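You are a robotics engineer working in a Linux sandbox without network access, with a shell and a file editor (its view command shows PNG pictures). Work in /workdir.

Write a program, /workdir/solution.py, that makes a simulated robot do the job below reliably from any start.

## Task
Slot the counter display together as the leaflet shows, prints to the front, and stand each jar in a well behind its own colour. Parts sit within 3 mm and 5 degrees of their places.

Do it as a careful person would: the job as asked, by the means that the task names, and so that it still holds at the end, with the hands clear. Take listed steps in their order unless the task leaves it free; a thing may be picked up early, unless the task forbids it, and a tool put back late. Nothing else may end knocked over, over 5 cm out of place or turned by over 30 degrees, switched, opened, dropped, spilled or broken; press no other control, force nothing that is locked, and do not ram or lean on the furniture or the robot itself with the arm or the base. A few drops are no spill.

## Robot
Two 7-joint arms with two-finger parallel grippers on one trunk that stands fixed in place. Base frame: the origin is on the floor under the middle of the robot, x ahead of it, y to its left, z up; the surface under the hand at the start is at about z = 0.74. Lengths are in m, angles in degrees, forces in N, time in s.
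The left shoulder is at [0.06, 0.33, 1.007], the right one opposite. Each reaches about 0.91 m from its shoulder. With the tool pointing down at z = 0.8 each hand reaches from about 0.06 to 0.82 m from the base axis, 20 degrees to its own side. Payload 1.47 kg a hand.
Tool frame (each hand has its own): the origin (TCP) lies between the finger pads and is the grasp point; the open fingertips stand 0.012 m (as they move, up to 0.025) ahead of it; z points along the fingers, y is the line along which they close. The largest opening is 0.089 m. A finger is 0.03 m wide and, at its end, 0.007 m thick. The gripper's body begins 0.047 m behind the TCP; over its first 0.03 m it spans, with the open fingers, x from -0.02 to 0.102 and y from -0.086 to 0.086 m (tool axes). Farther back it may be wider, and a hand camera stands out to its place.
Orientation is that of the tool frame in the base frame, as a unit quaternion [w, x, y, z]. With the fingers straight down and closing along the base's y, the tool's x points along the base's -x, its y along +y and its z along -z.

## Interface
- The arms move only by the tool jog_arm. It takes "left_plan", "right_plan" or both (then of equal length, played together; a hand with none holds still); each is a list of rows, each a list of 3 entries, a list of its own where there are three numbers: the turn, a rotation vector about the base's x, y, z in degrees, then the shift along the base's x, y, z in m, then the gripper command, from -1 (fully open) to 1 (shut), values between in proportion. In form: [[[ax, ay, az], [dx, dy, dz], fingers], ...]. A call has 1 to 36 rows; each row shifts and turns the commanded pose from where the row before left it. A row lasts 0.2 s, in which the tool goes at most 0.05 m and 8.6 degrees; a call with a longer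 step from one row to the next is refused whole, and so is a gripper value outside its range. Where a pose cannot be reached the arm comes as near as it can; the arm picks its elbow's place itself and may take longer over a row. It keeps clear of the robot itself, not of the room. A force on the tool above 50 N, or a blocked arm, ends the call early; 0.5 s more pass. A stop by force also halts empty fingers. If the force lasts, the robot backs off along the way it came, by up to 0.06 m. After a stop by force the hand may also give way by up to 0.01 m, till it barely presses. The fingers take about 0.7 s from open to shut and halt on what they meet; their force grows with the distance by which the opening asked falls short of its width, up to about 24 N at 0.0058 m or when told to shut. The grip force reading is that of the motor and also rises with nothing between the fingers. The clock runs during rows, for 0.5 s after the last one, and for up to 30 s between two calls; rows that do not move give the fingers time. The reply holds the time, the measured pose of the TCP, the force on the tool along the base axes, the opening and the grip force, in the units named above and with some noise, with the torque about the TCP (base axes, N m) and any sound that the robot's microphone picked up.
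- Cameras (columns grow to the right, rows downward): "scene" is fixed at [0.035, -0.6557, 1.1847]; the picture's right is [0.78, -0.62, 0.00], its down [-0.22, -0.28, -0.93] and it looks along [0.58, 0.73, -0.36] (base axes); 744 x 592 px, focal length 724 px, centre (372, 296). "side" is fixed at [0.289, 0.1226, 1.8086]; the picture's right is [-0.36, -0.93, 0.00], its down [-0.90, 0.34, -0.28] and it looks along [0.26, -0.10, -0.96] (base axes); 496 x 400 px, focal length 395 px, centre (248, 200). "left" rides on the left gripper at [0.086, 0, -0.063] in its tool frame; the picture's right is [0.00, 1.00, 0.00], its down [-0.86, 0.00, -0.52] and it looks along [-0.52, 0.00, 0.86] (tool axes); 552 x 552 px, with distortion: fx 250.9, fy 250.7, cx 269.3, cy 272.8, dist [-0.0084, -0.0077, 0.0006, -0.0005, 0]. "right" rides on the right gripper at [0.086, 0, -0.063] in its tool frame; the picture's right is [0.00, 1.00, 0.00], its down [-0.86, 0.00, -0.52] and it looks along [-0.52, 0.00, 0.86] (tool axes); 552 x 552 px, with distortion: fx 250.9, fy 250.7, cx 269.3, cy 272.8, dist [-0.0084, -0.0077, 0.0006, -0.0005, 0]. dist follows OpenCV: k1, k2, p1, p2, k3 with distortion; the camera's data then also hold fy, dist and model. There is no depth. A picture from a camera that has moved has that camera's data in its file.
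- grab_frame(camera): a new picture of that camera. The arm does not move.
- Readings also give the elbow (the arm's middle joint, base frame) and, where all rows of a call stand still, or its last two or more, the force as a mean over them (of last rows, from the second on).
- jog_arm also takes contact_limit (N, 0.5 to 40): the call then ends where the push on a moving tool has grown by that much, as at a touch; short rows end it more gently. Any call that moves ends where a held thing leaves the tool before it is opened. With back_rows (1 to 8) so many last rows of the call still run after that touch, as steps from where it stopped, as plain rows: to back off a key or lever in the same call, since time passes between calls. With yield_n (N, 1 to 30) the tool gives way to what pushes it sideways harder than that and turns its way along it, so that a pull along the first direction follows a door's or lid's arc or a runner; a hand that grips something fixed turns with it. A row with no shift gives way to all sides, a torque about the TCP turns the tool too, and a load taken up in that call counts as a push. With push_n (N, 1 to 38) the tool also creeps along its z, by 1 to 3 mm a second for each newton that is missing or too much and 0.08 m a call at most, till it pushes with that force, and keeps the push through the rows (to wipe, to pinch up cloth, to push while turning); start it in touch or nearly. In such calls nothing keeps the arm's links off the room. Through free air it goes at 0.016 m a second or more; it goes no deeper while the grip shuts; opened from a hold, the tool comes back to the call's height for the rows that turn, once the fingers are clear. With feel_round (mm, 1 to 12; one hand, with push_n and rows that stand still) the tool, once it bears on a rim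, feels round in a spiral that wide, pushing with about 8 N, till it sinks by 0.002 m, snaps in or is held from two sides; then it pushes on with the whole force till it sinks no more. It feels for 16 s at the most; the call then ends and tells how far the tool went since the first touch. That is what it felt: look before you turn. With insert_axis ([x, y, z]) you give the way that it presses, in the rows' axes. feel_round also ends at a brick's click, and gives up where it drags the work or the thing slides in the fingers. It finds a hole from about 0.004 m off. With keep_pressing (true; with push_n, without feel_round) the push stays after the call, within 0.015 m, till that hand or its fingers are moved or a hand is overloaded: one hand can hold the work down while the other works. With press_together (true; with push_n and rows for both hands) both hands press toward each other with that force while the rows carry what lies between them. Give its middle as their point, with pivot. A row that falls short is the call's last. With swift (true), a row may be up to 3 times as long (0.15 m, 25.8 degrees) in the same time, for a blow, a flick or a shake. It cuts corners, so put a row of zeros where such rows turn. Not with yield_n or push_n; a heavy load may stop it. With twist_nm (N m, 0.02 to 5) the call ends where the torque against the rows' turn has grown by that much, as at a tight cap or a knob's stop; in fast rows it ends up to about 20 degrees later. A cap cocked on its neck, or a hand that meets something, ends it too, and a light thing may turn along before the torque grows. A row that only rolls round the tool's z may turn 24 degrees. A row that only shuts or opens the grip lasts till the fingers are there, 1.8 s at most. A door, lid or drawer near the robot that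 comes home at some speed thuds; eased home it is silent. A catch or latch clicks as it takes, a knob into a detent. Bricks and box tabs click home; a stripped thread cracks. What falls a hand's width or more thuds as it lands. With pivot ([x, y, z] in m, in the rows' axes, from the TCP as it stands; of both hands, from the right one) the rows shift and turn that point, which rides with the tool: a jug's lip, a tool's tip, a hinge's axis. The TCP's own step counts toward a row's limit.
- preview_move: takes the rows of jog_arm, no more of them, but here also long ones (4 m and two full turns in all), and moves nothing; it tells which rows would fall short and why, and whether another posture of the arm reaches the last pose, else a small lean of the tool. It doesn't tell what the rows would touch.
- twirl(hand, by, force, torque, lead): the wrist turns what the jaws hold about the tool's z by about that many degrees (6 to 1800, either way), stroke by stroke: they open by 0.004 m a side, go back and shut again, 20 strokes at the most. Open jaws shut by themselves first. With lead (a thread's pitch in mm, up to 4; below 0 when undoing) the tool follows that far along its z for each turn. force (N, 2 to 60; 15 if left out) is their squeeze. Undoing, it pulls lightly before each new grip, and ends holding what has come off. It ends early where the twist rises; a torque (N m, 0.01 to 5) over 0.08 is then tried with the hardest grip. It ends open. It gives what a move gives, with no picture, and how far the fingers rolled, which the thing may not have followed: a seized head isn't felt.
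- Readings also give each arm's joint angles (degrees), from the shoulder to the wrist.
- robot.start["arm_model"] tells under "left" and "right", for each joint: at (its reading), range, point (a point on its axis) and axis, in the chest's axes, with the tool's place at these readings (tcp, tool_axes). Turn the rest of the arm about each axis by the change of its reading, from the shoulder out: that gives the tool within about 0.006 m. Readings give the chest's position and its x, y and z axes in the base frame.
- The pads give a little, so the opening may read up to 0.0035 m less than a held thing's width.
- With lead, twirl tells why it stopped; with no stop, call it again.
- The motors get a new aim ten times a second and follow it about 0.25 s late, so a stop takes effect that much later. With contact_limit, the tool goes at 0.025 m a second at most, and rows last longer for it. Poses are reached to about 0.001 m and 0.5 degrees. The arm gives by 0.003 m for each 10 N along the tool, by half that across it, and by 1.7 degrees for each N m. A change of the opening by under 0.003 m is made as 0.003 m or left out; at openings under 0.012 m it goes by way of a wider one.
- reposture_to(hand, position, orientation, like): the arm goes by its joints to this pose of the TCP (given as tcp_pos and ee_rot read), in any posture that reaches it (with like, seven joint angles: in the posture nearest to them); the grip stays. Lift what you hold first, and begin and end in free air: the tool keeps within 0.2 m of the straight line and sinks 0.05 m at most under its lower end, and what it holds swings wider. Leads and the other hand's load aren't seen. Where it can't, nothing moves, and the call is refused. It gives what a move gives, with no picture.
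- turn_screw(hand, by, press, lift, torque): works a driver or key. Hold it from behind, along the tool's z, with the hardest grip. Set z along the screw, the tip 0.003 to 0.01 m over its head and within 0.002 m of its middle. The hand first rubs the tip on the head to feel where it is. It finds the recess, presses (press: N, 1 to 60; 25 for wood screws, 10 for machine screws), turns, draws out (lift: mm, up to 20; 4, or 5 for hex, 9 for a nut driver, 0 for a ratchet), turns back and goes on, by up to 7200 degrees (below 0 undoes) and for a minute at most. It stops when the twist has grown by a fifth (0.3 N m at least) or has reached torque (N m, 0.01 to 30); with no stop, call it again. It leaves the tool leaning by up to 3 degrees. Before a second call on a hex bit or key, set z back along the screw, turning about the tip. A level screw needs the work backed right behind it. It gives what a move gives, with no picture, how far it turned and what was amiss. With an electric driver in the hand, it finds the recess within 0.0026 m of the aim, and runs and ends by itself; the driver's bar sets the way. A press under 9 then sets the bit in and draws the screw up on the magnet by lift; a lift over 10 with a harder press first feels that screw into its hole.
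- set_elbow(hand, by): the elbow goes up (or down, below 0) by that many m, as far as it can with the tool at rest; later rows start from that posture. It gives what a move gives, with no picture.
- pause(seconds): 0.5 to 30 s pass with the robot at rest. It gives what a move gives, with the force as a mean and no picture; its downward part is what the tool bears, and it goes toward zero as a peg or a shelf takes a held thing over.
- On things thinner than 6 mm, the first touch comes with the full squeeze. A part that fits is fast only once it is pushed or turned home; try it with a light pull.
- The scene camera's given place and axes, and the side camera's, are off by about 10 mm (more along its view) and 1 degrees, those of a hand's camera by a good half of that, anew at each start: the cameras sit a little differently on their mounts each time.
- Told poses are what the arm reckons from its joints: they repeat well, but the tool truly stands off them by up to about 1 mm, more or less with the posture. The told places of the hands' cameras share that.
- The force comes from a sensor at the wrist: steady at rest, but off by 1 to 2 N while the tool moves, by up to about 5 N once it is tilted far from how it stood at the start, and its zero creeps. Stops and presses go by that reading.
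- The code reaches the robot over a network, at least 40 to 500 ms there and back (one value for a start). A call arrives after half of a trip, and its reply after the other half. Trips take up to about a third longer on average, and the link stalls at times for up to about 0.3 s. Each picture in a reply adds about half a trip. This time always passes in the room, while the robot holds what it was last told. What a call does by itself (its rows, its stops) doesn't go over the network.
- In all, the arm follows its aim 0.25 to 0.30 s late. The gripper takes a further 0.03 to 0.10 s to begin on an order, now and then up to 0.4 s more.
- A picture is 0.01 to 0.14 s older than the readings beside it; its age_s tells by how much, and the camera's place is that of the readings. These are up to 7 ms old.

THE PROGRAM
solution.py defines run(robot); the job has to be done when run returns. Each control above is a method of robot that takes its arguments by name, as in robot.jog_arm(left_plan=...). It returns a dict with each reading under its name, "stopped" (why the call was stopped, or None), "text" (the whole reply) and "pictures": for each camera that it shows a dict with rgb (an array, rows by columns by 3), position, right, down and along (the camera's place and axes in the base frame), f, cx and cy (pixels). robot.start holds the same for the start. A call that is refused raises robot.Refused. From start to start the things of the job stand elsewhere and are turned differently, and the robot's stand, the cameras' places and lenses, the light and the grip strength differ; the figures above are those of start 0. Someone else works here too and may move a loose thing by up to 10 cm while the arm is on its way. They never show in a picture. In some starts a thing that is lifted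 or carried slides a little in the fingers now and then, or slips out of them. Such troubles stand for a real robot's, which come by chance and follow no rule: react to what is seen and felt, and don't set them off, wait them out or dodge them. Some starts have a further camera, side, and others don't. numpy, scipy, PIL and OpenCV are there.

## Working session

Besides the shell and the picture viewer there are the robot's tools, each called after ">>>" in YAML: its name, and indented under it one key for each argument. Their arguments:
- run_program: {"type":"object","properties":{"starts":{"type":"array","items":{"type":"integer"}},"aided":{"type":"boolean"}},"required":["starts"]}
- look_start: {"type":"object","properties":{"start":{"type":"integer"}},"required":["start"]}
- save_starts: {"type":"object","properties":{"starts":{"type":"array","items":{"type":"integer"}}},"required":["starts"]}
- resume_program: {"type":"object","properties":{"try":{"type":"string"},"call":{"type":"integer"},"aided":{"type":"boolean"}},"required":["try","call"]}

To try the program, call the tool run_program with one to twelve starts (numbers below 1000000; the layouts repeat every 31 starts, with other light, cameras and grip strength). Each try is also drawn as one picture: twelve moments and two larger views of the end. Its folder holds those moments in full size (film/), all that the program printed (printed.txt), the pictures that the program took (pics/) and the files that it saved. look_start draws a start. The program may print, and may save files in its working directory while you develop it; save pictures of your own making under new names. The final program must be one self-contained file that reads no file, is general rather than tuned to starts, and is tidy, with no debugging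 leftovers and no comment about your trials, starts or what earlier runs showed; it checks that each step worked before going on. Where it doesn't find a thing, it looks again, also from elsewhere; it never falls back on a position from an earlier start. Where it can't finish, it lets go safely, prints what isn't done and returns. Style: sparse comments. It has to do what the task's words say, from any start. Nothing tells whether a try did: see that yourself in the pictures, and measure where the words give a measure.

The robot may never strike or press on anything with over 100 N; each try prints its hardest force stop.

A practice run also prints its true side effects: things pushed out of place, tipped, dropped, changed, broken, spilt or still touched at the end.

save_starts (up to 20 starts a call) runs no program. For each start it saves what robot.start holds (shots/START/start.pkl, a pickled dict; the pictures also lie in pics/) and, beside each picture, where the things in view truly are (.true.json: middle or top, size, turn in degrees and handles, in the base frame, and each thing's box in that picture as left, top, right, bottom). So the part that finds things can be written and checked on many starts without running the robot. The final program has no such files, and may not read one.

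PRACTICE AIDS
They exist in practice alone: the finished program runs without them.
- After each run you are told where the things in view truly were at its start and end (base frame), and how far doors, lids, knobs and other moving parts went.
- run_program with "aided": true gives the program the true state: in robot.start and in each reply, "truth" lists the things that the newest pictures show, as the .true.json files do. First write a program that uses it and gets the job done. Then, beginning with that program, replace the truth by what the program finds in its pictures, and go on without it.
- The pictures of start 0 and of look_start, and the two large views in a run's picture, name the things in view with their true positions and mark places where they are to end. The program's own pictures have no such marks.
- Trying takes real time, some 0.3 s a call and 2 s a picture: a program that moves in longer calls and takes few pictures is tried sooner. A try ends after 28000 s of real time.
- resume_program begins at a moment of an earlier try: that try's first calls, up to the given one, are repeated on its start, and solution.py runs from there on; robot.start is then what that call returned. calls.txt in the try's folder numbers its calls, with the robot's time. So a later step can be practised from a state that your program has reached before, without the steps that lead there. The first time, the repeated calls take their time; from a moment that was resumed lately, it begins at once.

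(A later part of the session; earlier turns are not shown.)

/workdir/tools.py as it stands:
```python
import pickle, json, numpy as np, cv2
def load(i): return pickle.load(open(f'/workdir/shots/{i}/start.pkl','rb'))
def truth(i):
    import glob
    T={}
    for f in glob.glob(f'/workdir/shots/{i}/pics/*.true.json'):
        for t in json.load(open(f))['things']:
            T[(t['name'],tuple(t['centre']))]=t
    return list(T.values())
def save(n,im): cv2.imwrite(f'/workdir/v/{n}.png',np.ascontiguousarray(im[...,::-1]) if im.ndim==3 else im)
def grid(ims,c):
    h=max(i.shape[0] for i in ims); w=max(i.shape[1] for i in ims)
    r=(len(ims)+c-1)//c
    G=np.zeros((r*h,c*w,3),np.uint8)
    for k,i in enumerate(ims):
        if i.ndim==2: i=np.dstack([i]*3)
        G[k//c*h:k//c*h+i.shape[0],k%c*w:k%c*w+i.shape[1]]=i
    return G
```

View /workdir/v/a.png

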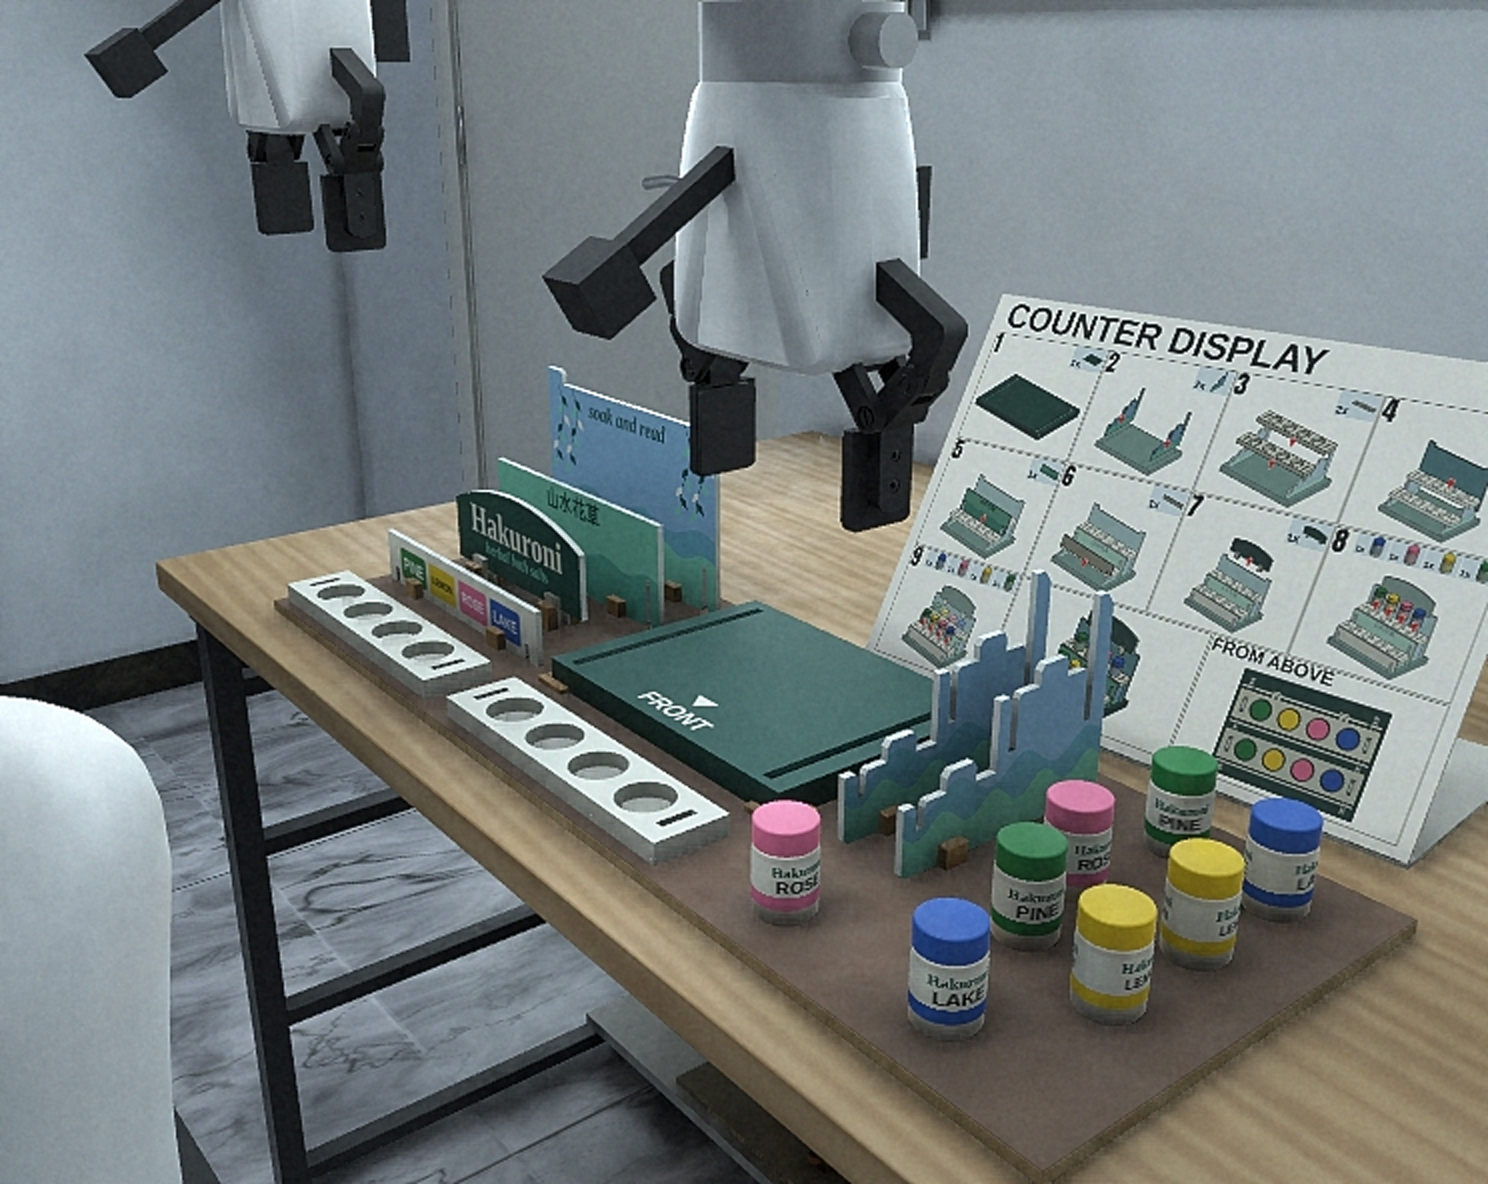

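View /workdir/v/b.png

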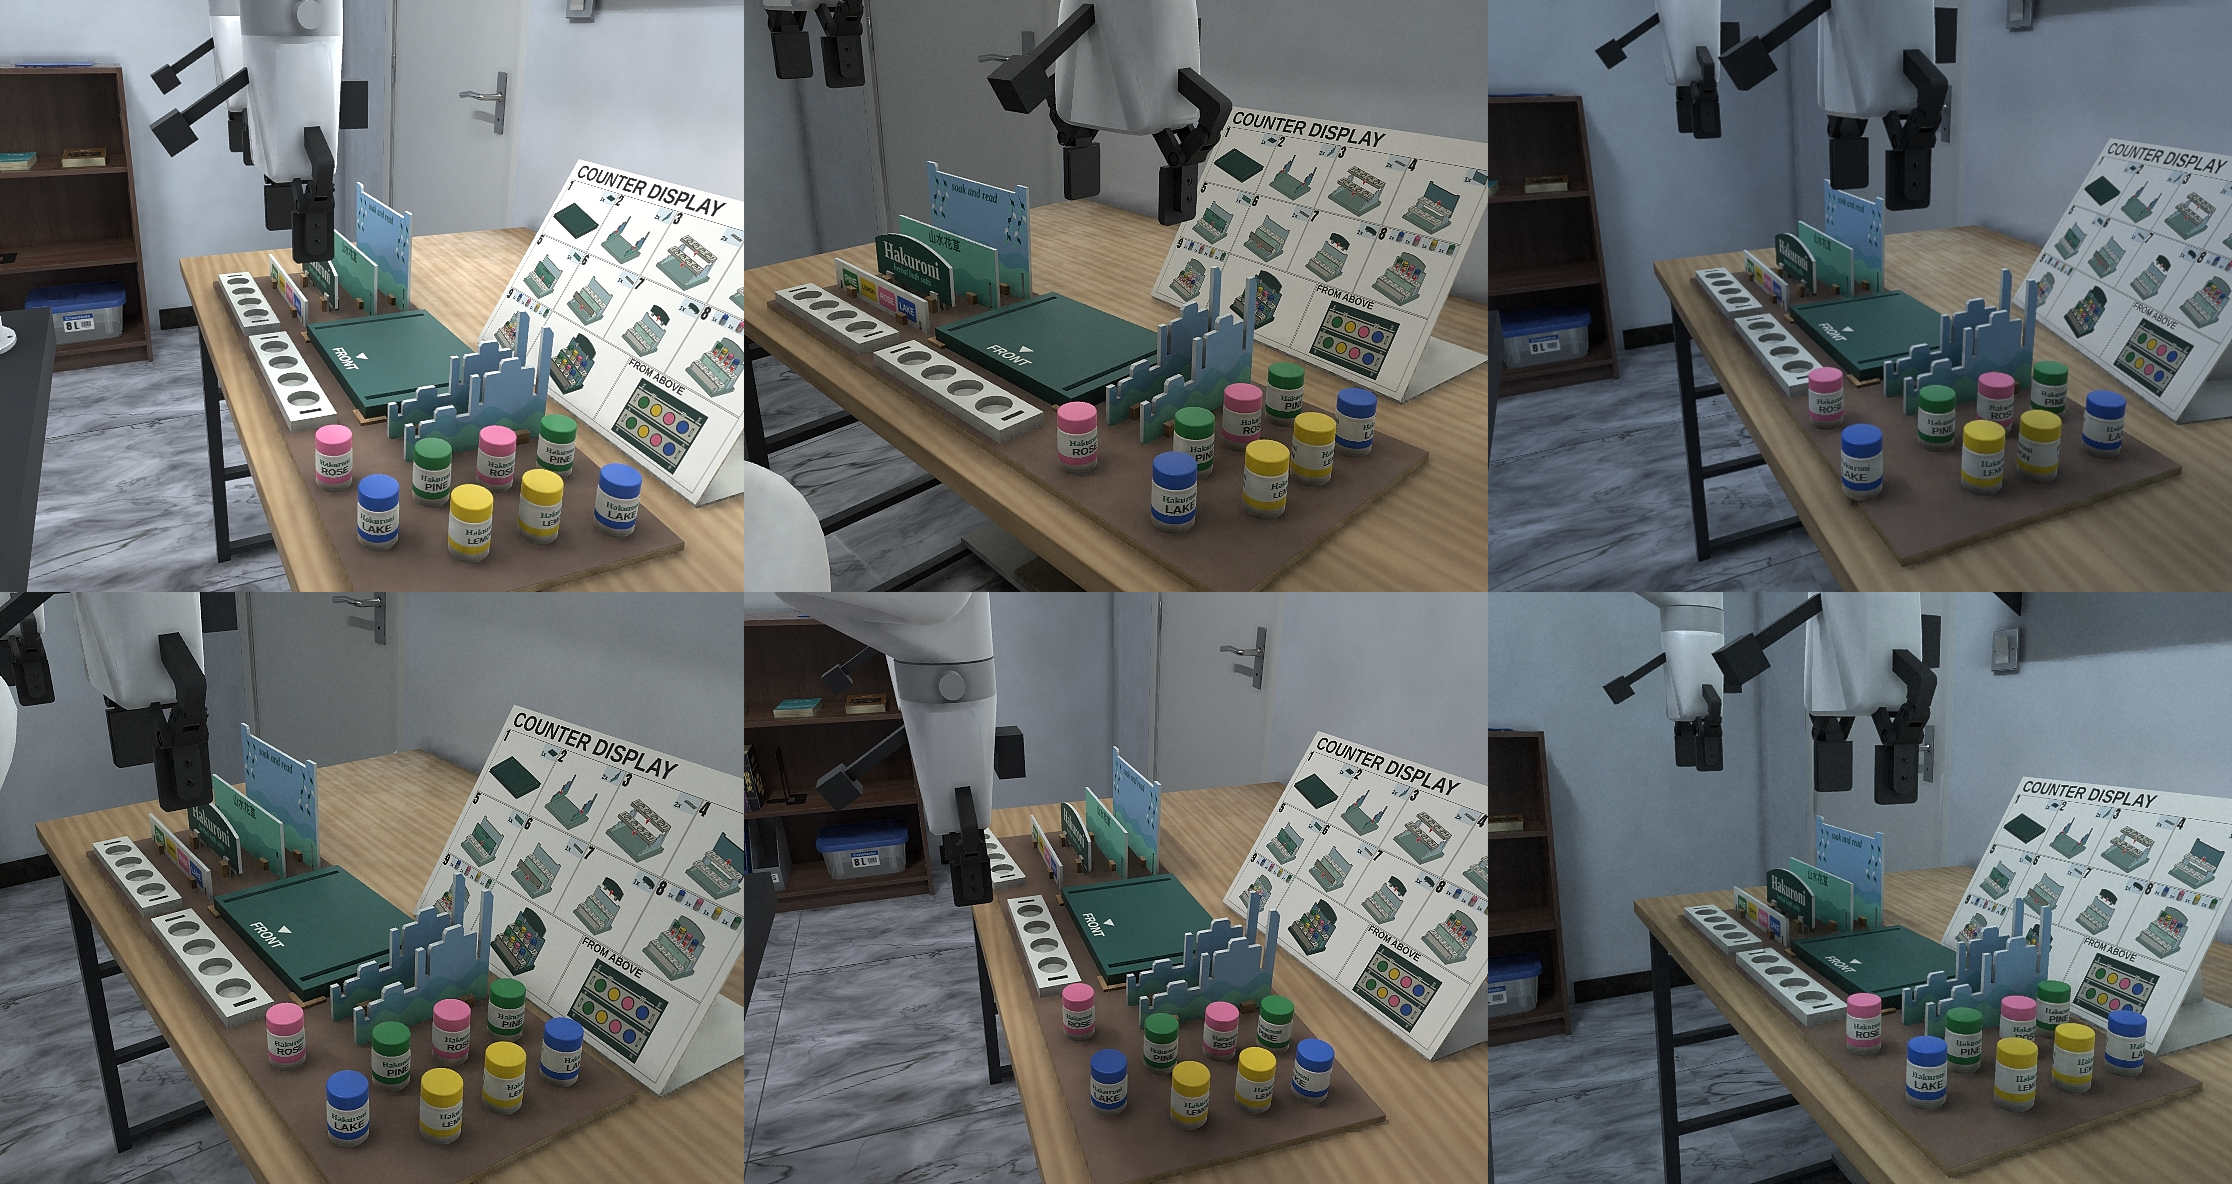

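```bash
cd /workdir; python3 -c "
from tools import *
for i in range(31):
    s=load(i); T=truth(i)
    back=[t for t in T if 'back' in t['name']][0]
    o=np.array(back['centre'])-[.702,.35,.831]
    print(i,np.round(o,3),back['yaw'], end=' | ')
    for t in sorted(T,key=lambda t:(t['name'],t['centre'][1])):
        if 'salts' not in t['name']: 
            c=np.array(t['centre'])-o
            print(t['name'][:3],'%.0f,%.0f,%.0f'%(c[0]*1e3,c[1]*1e3,t['yaw']),end='; ')
    print()
    print('      ',end='')
    for t in sorted(T,key=lambda t:(t['name'],t['centre'][0])):
        if 'salts' in t['name']: 
            c=np.array(t['centre'])-o
            print(t['name'][:2],'%.0f,%.0f,%.0f'%(c[0]*1e3,c[1]*1e3,t['yaw']),end='; ')
    print()
save('a',grid([load(i)['pictures']['side']['rgb'] for i in range(0,16)],4))
save('b',grid([load(i)['pictures']['side']['rgb'] for i in range(16,31)],4))
"
```

```text
0 [0. 0. 0.] -90.0 | hea 590,350,-90; jar 467,65,-90; jar 467,350,-90; low 535,350,-90; ris 646,350,-90; ste 623,-155,-90; ste 623,-107,-90; tal 702,350,-90; 
      la 470,-260,-115; la 680,-300,-73; le 540,-300,-77; le 610,-300,-69; pi 554,-235,-119; pi 690,-229,-142; ro 470,-140,-100; ro 610,-220,-92; 
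1 [0. 0. 0.] -90.0 | hea 590,350,-90; jar 467,65,-90; jar 467,350,-90; low 535,350,-90; ris 646,350,-90; ste 623,-155,-90; ste 623,-107,-90; tal 702,350,-90; 
      la 470,-260,-115; la 682,-315,73; le 540,-300,-77; le 610,-300,-69; pi 540,-220,-96; pi 680,-220,-104; ro 458,-166,-102; ro 610,-220,-92; 
2 [0.  0.1 0. ] -90.0 | hea 590,350,-90; jar 467,65,-90; jar 467,350,-90; low 535,350,-90; ris 646,350,-90; ste 623,-155,-90; ste 623,-107,-90; tal 702,350,-90; 
      la 470,-260,-115; la 680,-300,-73; le 540,-300,-77; le 610,-300,-69; pi 540,-220,-96; pi 680,-220,-104; ro 470,-140,-100; ro 610,-220,-92; 
3 [0.05 0.   0.  ] -90.0 | hea 590,350,-90; jar 467,65,-90; jar 467,350,-90; low 535,350,-90; ris 646,350,-90; ste 623,-155,-90; ste 623,-107,-90; tal 702,350,-90; 
      la 440,-260,-145; la 680,-300,-73; le 540,-300,-77; le 597,-306,-19; pi 540,-220,-96; pi 680,-220,-104; ro 457,-132,91; ro 610,-220,-92; 
4 [ 0.05 -0.1   0.  ] -90.0 | hea 590,350,-90; jar 467,65,-90; jar 467,350,-90; low 535,350,-90; ris 646,350,-90; ste 623,-155,-90; ste 623,-107,-90; tal 702,350,-90; 
      la 470,-260,-115; la 680,-300,-73; le 540,-300,-77; le 610,-300,-69; pi 540,-220,-96; pi 680,-220,-104; ro 470,-140,-100; ro 610,-220,-92; 
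5 [0.1 0.  0. ] -90.0 | hea 590,350,-90; jar 467,65,-90; jar 441,383,97; low 535,350,-90; ris 646,350,-90; ste 623,-155,-90; ste 623,-107,-90; tal 702,350,-90; 
      la 470,-260,-115; la 672,-305,175; le 540,-300,-77; le 610,-300,-69; pi 540,-220,-96; pi 673,-227,-149; ro 470,-140,-100; ro 610,-220,-92; 
6 [0.05 0.   0.  ] -90.0 | hea 590,350,-90; jar 467,65,-90; jar 467,350,-90; low 535,350,-90; ris 646,350,-90; ste 623,-155,-90; ste 623,-107,-90; tal 702,350,-90; 
      la 470,-260,-115; la 680,-300,-73; le 540,-300,-77; le 610,-300,-69; pi 540,-220,-96; pi 676,-201,-105; ro 470,-140,-100; ro 610,-220,-92; 
7 [ 0.05 -0.05  0.  ] -90.0 | hea 590,350,-90; jar 447,56,90; jar 467,350,-90; low 535,350,-90; ris 646,350,-90; ste 623,-155,-90; ste 623,-107,-90; tal 702,350,-90; 
      la 470,-260,-115; la 680,-300,-73; le 540,-300,-77; le 597,-302,-78; pi 540,-220,-96; pi 680,-220,-104; ro 470,-140,-100; ro 610,-220,-92; 
8 [0.05 0.   0.  ] -90.0 | hea 590,350,-90; jar 467,65,-90; jar 428,328,-88; low 535,350,-90; ris 646,350,-90; ste 623,-155,-90; ste 623,-107,-90; tal 702,350,-90; 
      la 470,-260,-115; la 680,-300,-73; le 540,-300,-77; le 610,-300,-69; pi 540,-220,-96; pi 680,-220,-104; ro 470,-140,-100; ro 610,-220,-92; 
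9 [ 0.05 -0.05  0.  ] -90.0 | hea 590,350,-90; jar 467,65,-90; jar 467,350,-90; low 535,350,-90; ris 646,350,-90; ste 623,-155,-90; ste 623,-107,-90; tal 702,350,-90; 
      la 470,-260,-115; la 693,-290,-40; le 540,-300,-77; le 610,-300,-69; pi 540,-220,-96; pi 688,-201,-127; ro 470,-140,-100; ro 610,-220,-92; 
10 [ 0.  -0.1  0. ] -90.0 | hea 590,350,-90; jar 467,65,-90; jar 467,350,-90; low 535,350,-90; ris 646,350,-90; ste 623,-155,-90; ste 623,-107,-90; tal 702,350,-90; 
      la 470,-260,-115; la 675,-313,15; le 540,-300,-77; le 610,-300,-69; pi 551,-215,-128; pi 680,-220,-104; ro 470,-140,-100; ro 610,-220,-92; 
11 [0. 0. 0.] -90.0 | hea 590,350,-90; jar 467,65,-90; jar 483,401,86; low 535,350,-90; ris 646,350,-90; ste 623,-155,-90; ste 623,-107,-90; tal 702,350,-90; 
      la 469,-273,-148; la 680,-300,-73; le 540,-300,-77; le 610,-300,-69; pi 549,-230,125; pi 696,-224,-166; ro 470,-140,-100; ro 610,-220,-92; 
12 [ 0.   -0.05  0.  ] -90.0 | hea 590,350,-90; jar 467,65,-90; jar 467,350,-90; low 535,350,-90; ris 646,350,-90; ste 623,-155,-90; ste 623,-107,-90; tal 702,350,-90; 
      la 470,-260,-115; la 680,-300,-73; le 540,-300,-77; le 610,-300,-69; pi 540,-220,-96; pi 668,-235,-61; ro 470,-140,-100; ro 610,-220,-92; 
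13 [0.05 0.1  0.  ] -90.0 | hea 590,350,-90; jar 467,65,-90; jar 467,350,-90; low 535,350,-90; ris 646,350,-90; ste 623,-155,-90; ste 623,-107,-90; tal 702,350,-90; 
      la 472,-246,74; la 680,-300,-73; le 540,-300,-77; le 610,-300,-69; pi 540,-220,-96; pi 680,-220,-104; ro 451,-159,139; ro 610,-220,-92; 
14 [ 0.   -0.05  0.  ] -90.0 | hea 590,350,-90; jar 467,65,-90; jar 449,365,103; low 535,350,-90; ris 646,350,-90; ste 623,-155,-90; ste 623,-107,-90; tal 702,350,-90; 
      la 470,-260,-115; la 680,-300,-73; le 540,-300,-77; le 610,-300,-69; pi 540,-220,-96; pi 700,-226,180; ro 460,-167,-80; ro 609,-233,135; 
15 [-0.05 -0.05  0.  ] -90.0 | hea 590,350,-90; jar 467,65,-90; jar 467,350,-90; low 535,350,-90; ris 646,350,-90; ste 623,-155,-90; ste 623,-107,-90; tal 702,350,-90; 
      la 454,-247,-133; la 680,-300,-73; le 539,-284,-15; le 599,-278,-69; pi 540,-220,-96; pi 680,-220,-104; ro 461,-133,-16; ro 610,-220,-92; 
16 [0.05 0.05 0.  ] -90.0 | hea 590,350,-90; jar 467,65,-90; jar 465,382,-91; low 535,350,-90; ris 646,350,-90; ste 623,-155,-90; ste 623,-107,-90; tal 702,350,-90; 
      la 470,-260,-115; la 696,-317,171; le 540,-300,-77; le 610,-300,-69; pi 540,-220,-96; pi 680,-220,-104; ro 472,-157,-38; ro 610,-220,-92; 
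17 [ 0.1 -0.1  0. ] -90.0 | hea 590,350,-90; jar 467,65,-90; jar 467,350,-90; low 535,350,-90; ris 646,350,-90; ste 623,-155,-90; ste 623,-107,-90; tal 702,350,-90; 
      la 470,-260,-115; la 680,-300,-73; le 540,-300,-77; le 610,-300,-69; pi 530,-234,-23; pi 680,-220,-104; ro 470,-140,-100; ro 610,-220,-92; 
18 [0. 0. 0.] -90.0 | hea 590,350,-90; jar 467,65,-90; jar 453,426,-81; low 535,350,-90; ris 646,350,-90; ste 623,-155,-90; ste 623,-107,-90; tal 702,350,-90; 
      la 470,-260,-115; la 696,-295,-58; le 540,-300,-77; le 610,-300,-69; pi 540,-220,-96; pi 680,-220,-104; ro 470,-140,-100; ro 610,-220,-92; 
19 [ 0.   -0.05  0.  ] -90.0 | hea 590,350,-90; jar 467,65,-90; jar 459,384,-87; low 535,350,-90; ris 646,350,-90; ste 623,-155,-90; ste 623,-107,-90; tal 702,350,-90; 
      la 470,-260,-115; la 680,-300,-73; le 540,-300,-77; le 610,-300,-69; pi 537,-236,14; pi 680,-220,-104; ro 470,-140,-100; ro 602,-218,-35; 
20 [0.   0.05 0.  ] -90.0 | hea 590,350,-90; jar 467,65,-90; jar 480,450,-95; low 535,350,-90; ris 646,350,-90; ste 623,-155,-90; ste 623,-107,-90; tal 702,350,-90; 
      la 480,-242,79; la 680,-300,-73; le 540,-300,-77; le 610,-300,-69; pi 540,-220,-96; pi 680,-220,-104; ro 470,-140,-100; ro 610,-220,-92; 
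21 [ 0.   -0.05  0.  ] -90.0 | hea 590,350,-90; jar 467,65,-90; jar 467,350,-90; low 535,350,-90; ris 646,350,-90; ste 623,-155,-90; ste 623,-107,-90; tal 702,350,-90; 
      la 453,-279,-167; la 699,-312,42; le 540,-300,-77; le 610,-300,-69; pi 540,-220,-96; pi 680,-220,-104; ro 470,-140,-100; ro 610,-220,-92; 
22 [-0.05  0.1   0.  ] -90.0 | hea 590,350,-90; jar 467,65,-90; jar 467,350,-90; low 535,350,-90; ris 646,350,-90; ste 623,-155,-90; ste 623,-107,-90; tal 702,350,-90; 
      la 470,-260,-115; la 672,-289,121; le 540,-300,-77; le 610,-300,-69; pi 540,-220,-96; pi 680,-220,-104; ro 470,-140,-100; ro 613,-205,-138; 
23 [0.05 0.   0.  ] -90.0 | hea 590,350,-90; jar 467,65,-90; jar 467,350,-90; low 535,350,-90; ris 646,350,-90; ste 623,-155,-90; ste 623,-107,-90; tal 702,350,-90; 
      la 470,-260,-115; la 685,-313,152; le 540,-300,-77; le 610,-300,-69; pi 531,-229,-108; pi 680,-220,-104; ro 470,-140,-100; ro 610,-220,-92; 
24 [0. 0. 0.] -90.0 | hea 590,350,-90; jar 469,21,92; jar 467,350,-90; low 535,350,-90; ris 646,350,-90; ste 623,-155,-90; ste 623,-107,-90; tal 702,350,-90; 
      la 453,-277,51; la 671,-309,-23; le 540,-300,-77; le 610,-300,-69; pi 540,-220,-96; pi 680,-220,-104; ro 453,-171,113; ro 610,-220,-92; 
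25 [-0.05  0.    0.  ] -90.0 | hea 590,350,-90; jar 457,117,-102; jar 475,418,98; low 535,350,-90; ris 646,350,-90; ste 623,-155,-90; ste 623,-107,-90; tal 702,350,-90; 
      la 470,-260,-115; la 680,-300,-73; le 529,-280,-168; le 610,-300,-69; pi 540,-220,-96; pi 680,-220,-104; ro 470,-140,-100; ro 610,-220,-92; 
26 [-0.05 -0.05  0.  ] -90.0 | hea 590,350,-90; jar 460,26,95; jar 467,350,-90; low 535,350,-90; ris 646,350,-90; ste 623,-155,-90; ste 623,-107,-90; tal 702,350,-90; 
      la 483,-265,179; la 680,-300,-73; le 540,-300,-77; le 610,-300,-69; pi 540,-220,-96; pi 666,-220,-154; ro 467,-165,26; ro 610,-220,-92; 
27 [-0.05 -0.1   0.  ] -90.0 | hea 590,350,-90; jar 467,65,-90; jar 467,350,-90; low 535,350,-90; ris 646,350,-90; ste 623,-155,-90; ste 623,-107,-90; tal 702,350,-90; 
      la 470,-260,-115; la 680,-300,-73; le 540,-300,-77; le 610,-300,-69; pi 533,-226,171; pi 662,-233,-6; ro 470,-140,-100; ro 610,-220,-92; 
28 [0.05 0.05 0.  ] -90.0 | hea 590,350,-90; jar 467,65,-90; jar 447,404,-98; low 535,350,-90; ris 646,350,-90; ste 623,-155,-90; ste 623,-107,-90; tal 702,350,-90; 
      la 470,-260,-115; la 680,-300,-73; le 540,-300,-77; le 610,-300,-69; pi 540,-220,-96; pi 664,-230,19; ro 470,-140,-100; ro 610,-220,-92; 
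29 [ 0.05 -0.1   0.  ] -90.0 | hea 590,350,-90; jar 467,65,-90; jar 487,407,91; low 535,350,-90; ris 646,350,-90; ste 623,-155,-90; ste 623,-107,-90; tal 702,350,-90; 
      la 470,-260,-115; la 697,-317,155; le 540,-300,-77; le 610,-300,-69; pi 558,-238,95; pi 680,-220,-104; ro 470,-140,-100; ro 610,-220,-92; 
30 [-0.05 -0.05  0.  ] -90.0 | hea 590,350,-90; jar 467,65,-90; jar 467,350,-90; low 535,350,-90; ris 646,350,-90; ste 623,-155,-90; ste 623,-107,-90; tal 702,350,-90; 
      la 470,-260,-115; la 676,-284,84; le 540,-300,-77; le 610,-300,-69; pi 540,-220,-96; pi 670,-201,-68; ro 470,-140,-100; ro 610,-220,-92; 
```

View /workdir/v/a.png

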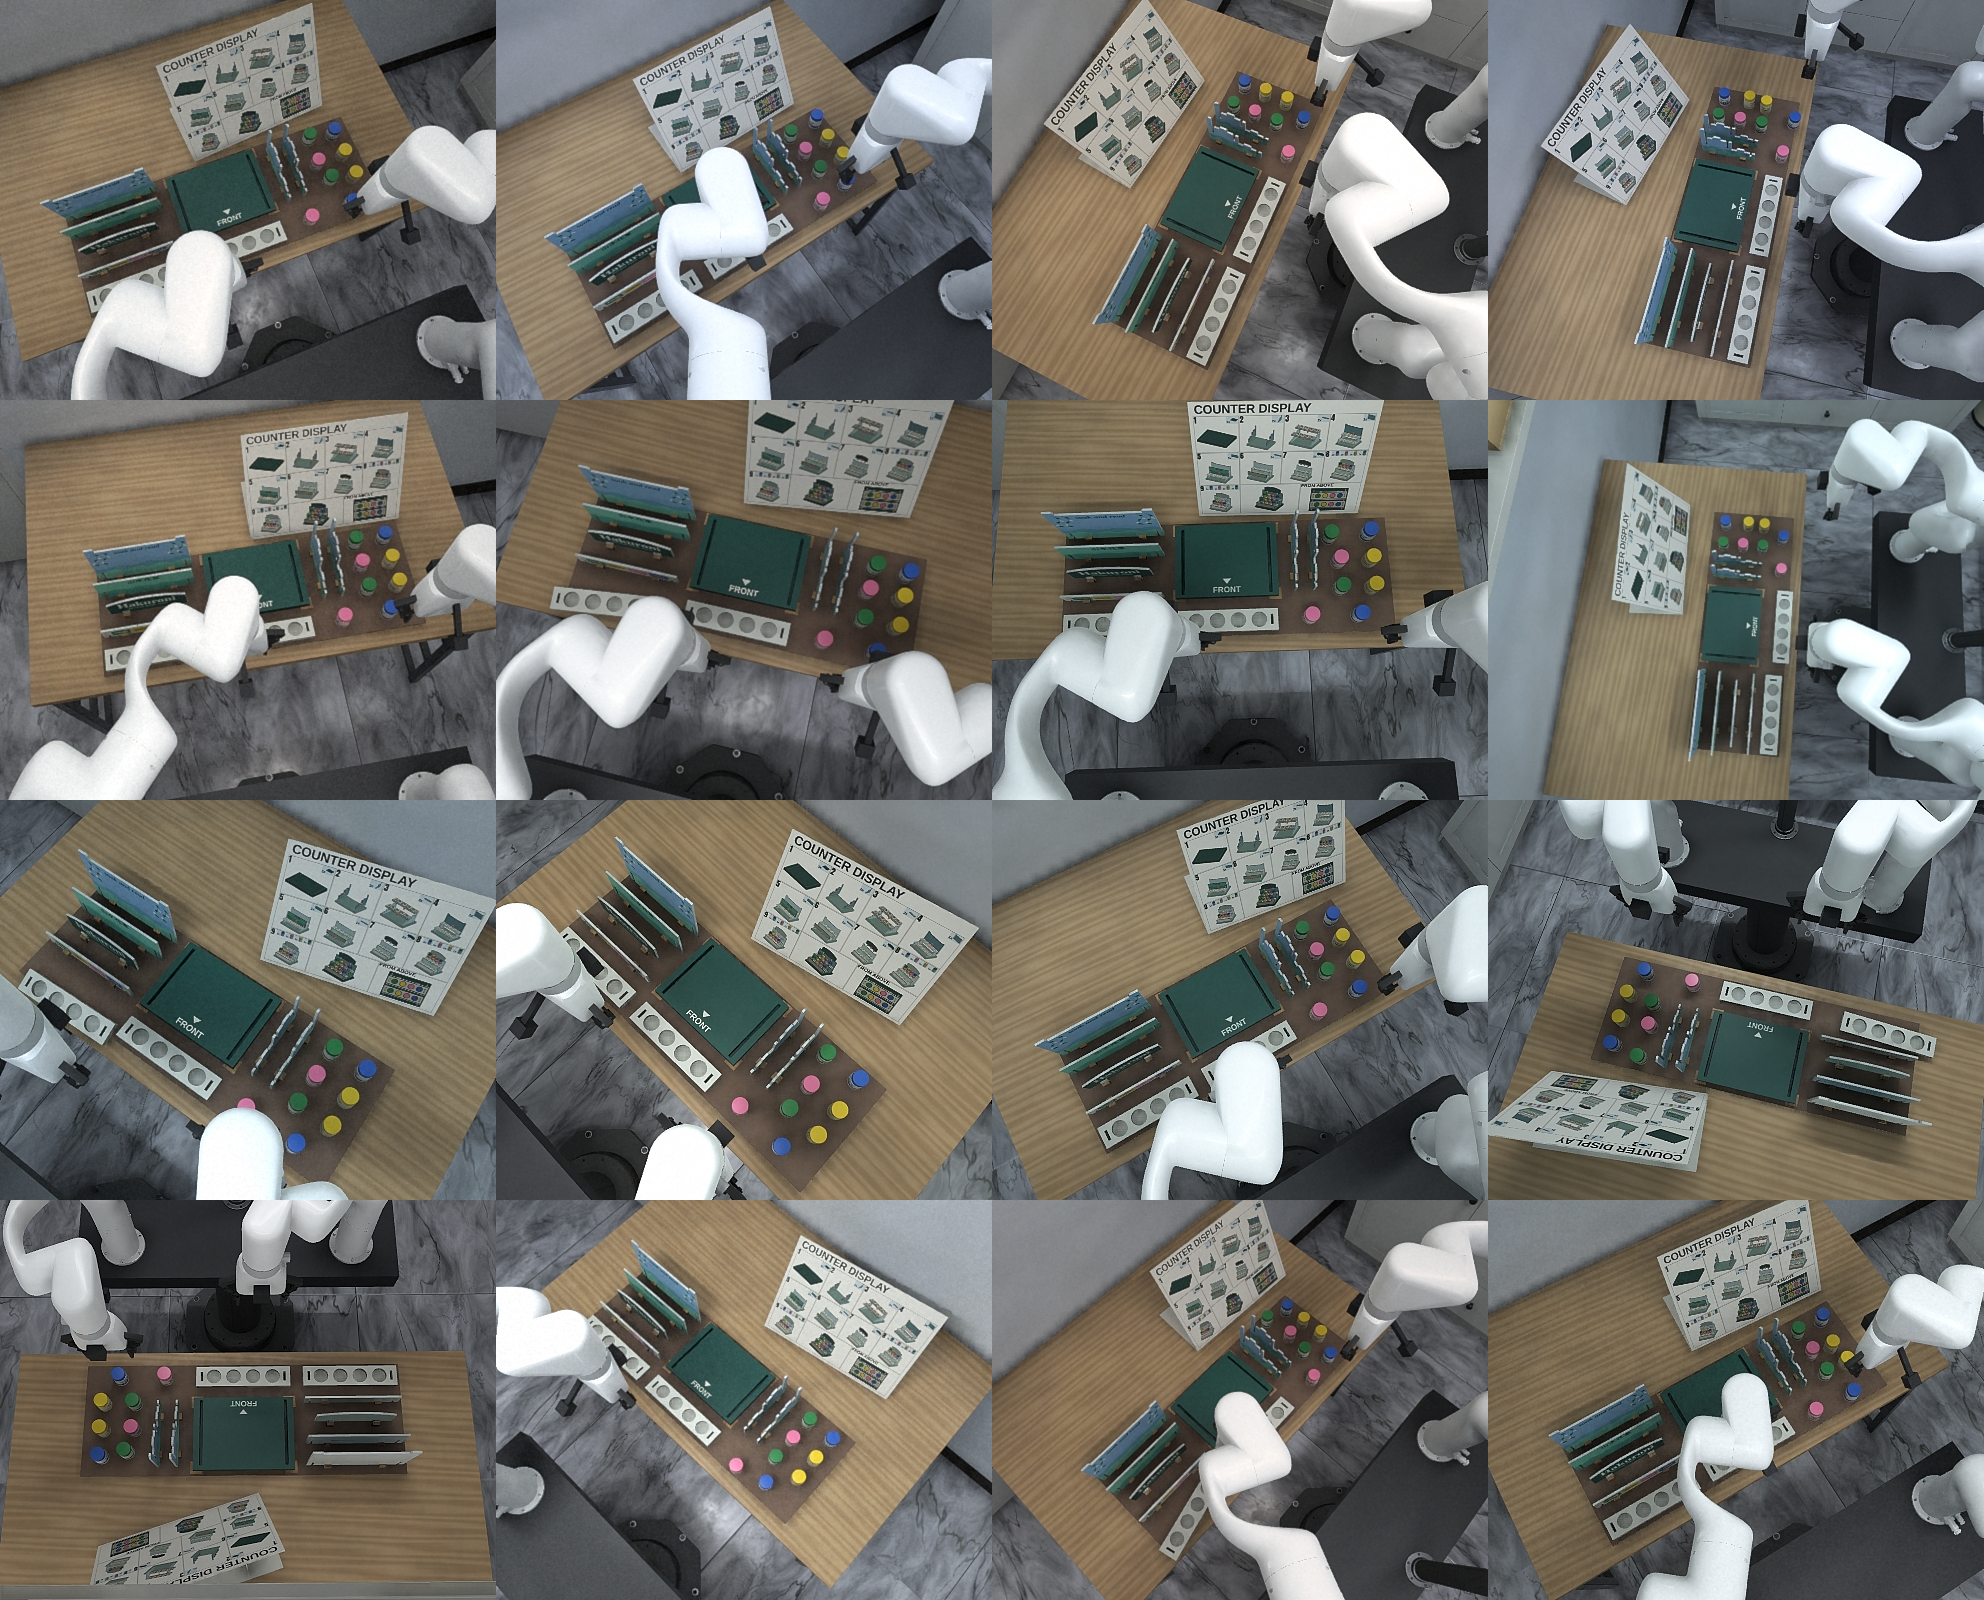

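View /workdir/v/b.png

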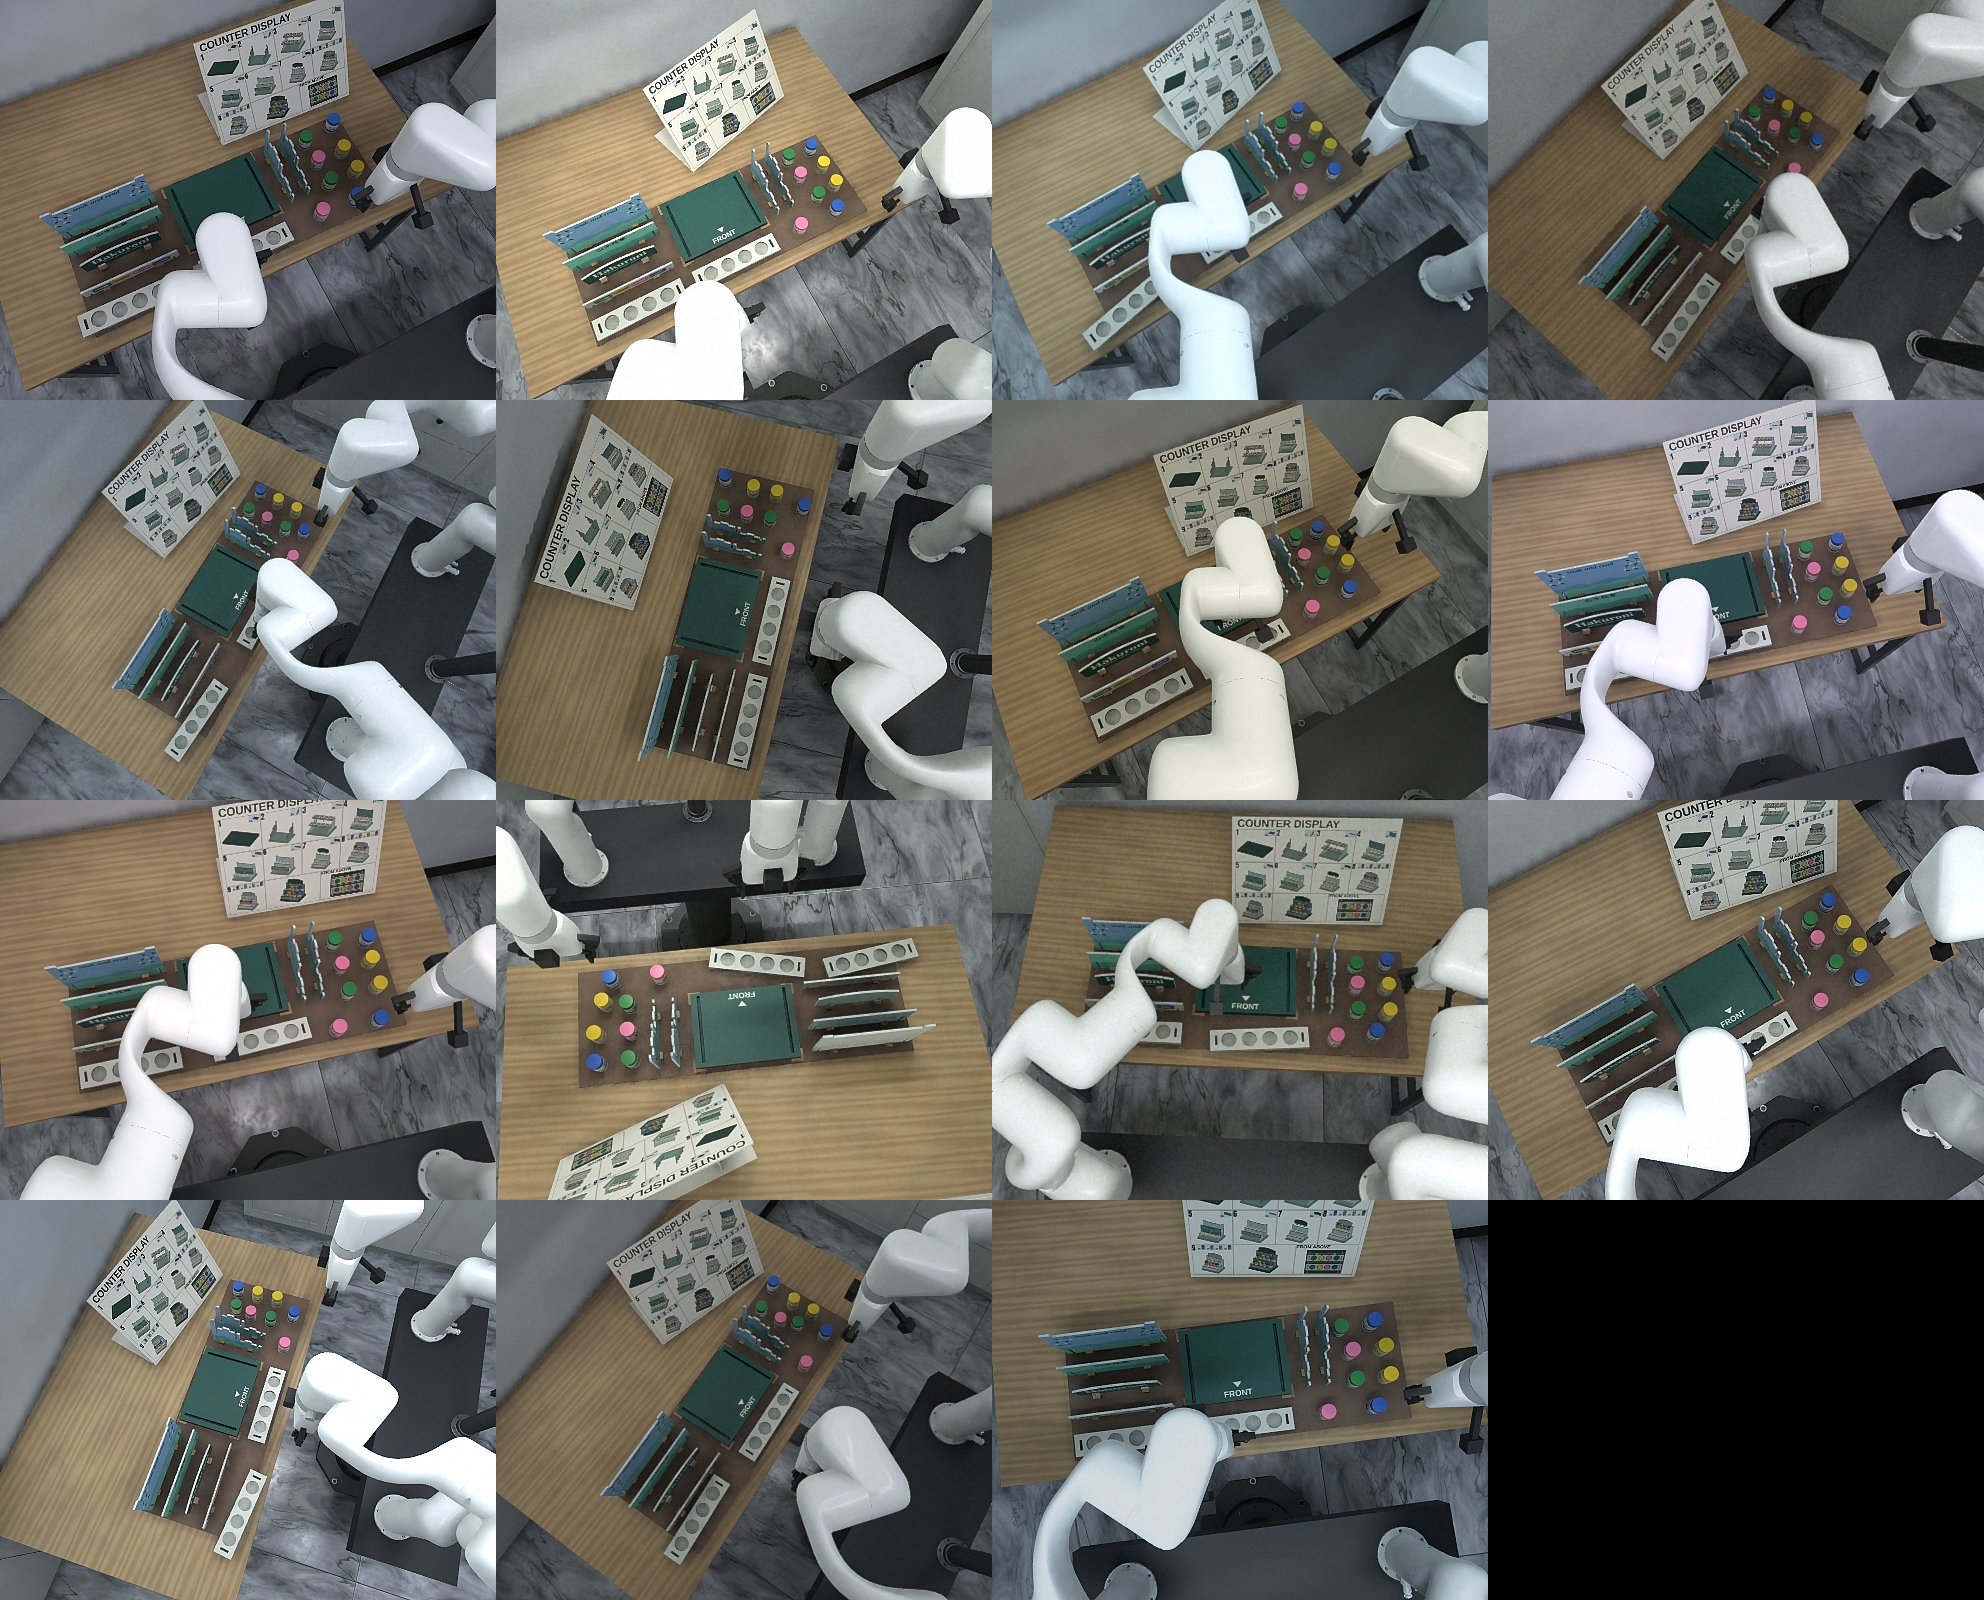

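```bash
cd /workdir; cat > explib.py <<'E'
import numpy as np, cv2, pickle, time, os
from scipy.spatial.transform import Rotation as Rot
DOWN=Rot.from_quat([0,1,0,0])
def q2r(q): return Rot.from_quat([q[1],q[2],q[3],q[0]])
def ori(yaw=0,pitch=0,roll=0):
    return Rot.from_euler('z',yaw,degrees=True)*Rot.from_euler('y',-pitch,degrees=True)*Rot.from_euler('x',roll,degrees=True)*DOWN
class X:
    def __init__(s,robot):
        s.r=robot; s.last=robot.start; s.g={'left':-1,'right':-1}; s.log=[]
    def pose(s,h): return np.array(s.last[h+'_tcp_pos']), q2r(s.last[h+'_ee_rot'])
    def go(s,h,p=None,R=None,g=None,step=0.04,hold=0,**kw):
        p0,R0=s.pose(h)
        p=p0 if p is None else np.array(p,float); R=R0 if R is None else R
        if g is not None: s.g[h]=g
        rv=(R*R0.inv()).as_rotvec(degrees=True); d=p-p0
        n=max(1,int(np.ceil(max(np.linalg.norm(d)/step,np.linalg.norm(rv)/8))))
        rows=[[list(rv/n),list(d/n),s.g[h]]]*n+[[[0,0,0],[0,0,0],s.g[h]]]*hold
        t=time.time()
        while rows:
            s.last=s.r.jog_arm(**{h+'_plan':rows[:36]},**kw); rows=rows[36:]
        p1,R1=s.pose(h)
        print('go',h,np.round(p,4),'err',np.round((p1-p)*1e3,1),np.round((R1*R.inv()).as_rotvec(degrees=True),2),'F',s.last[h+'_wrist_force'],'T',s.last[h+'_torque'],'op',s.last[h+'_opening'],s.last[h+'_grasp_force'],s.last['stopped'],list(s.last.get('pictures',{})),'t',s.last['time_s'],'%.1f'%(time.time()-t))
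        return s.last
    def snap(s,c,name):
        t=time.time()
        r=s.r.grab_frame(camera=c)
        pickle.dump(r,open(name+'.pkl','wb'))
        print('snap',name,'%.1f'%(time.time()-t))
        return r
E
cat explib.py > solution.py; cat >> solution.py <<'E'
def run(robot):
    print(os.getcwd(), os.path.exists('/workdir/explib.py'), [a for a in dir(robot) if a[0]!='_'])
    x=X(robot)
    x.go('left',[0.40,0.40,1.05],ori())
    print(x.last['text'])
    for i,(p,pitch) in enumerate([([0.62,-0.05,1.03],35),([0.72,0.0,0.97],30),([0.72,-0.2,0.97],30),([0.74,-0.02,1.02],30),([0.74,-0.2,1.02],30)]):
        x.go('right',p,ori(0,pitch))
        r=x.snap('right',f'leaf{i}')
    print(r['text'], r.keys())
    x.go('right',[0.55,-0.2,1.0],ori())
    x.snap('right','r1')
    x.go('right',[0.62,0.065,0.9],ori())
    x.snap('right','r2')
    x.go('right',[0.45,-0.3,1.0],ori())
    x.go('left',[0.50,0.35,0.95],ori(0,15))
    x.snap('left','l1')
E
```

```text
(no output)
```

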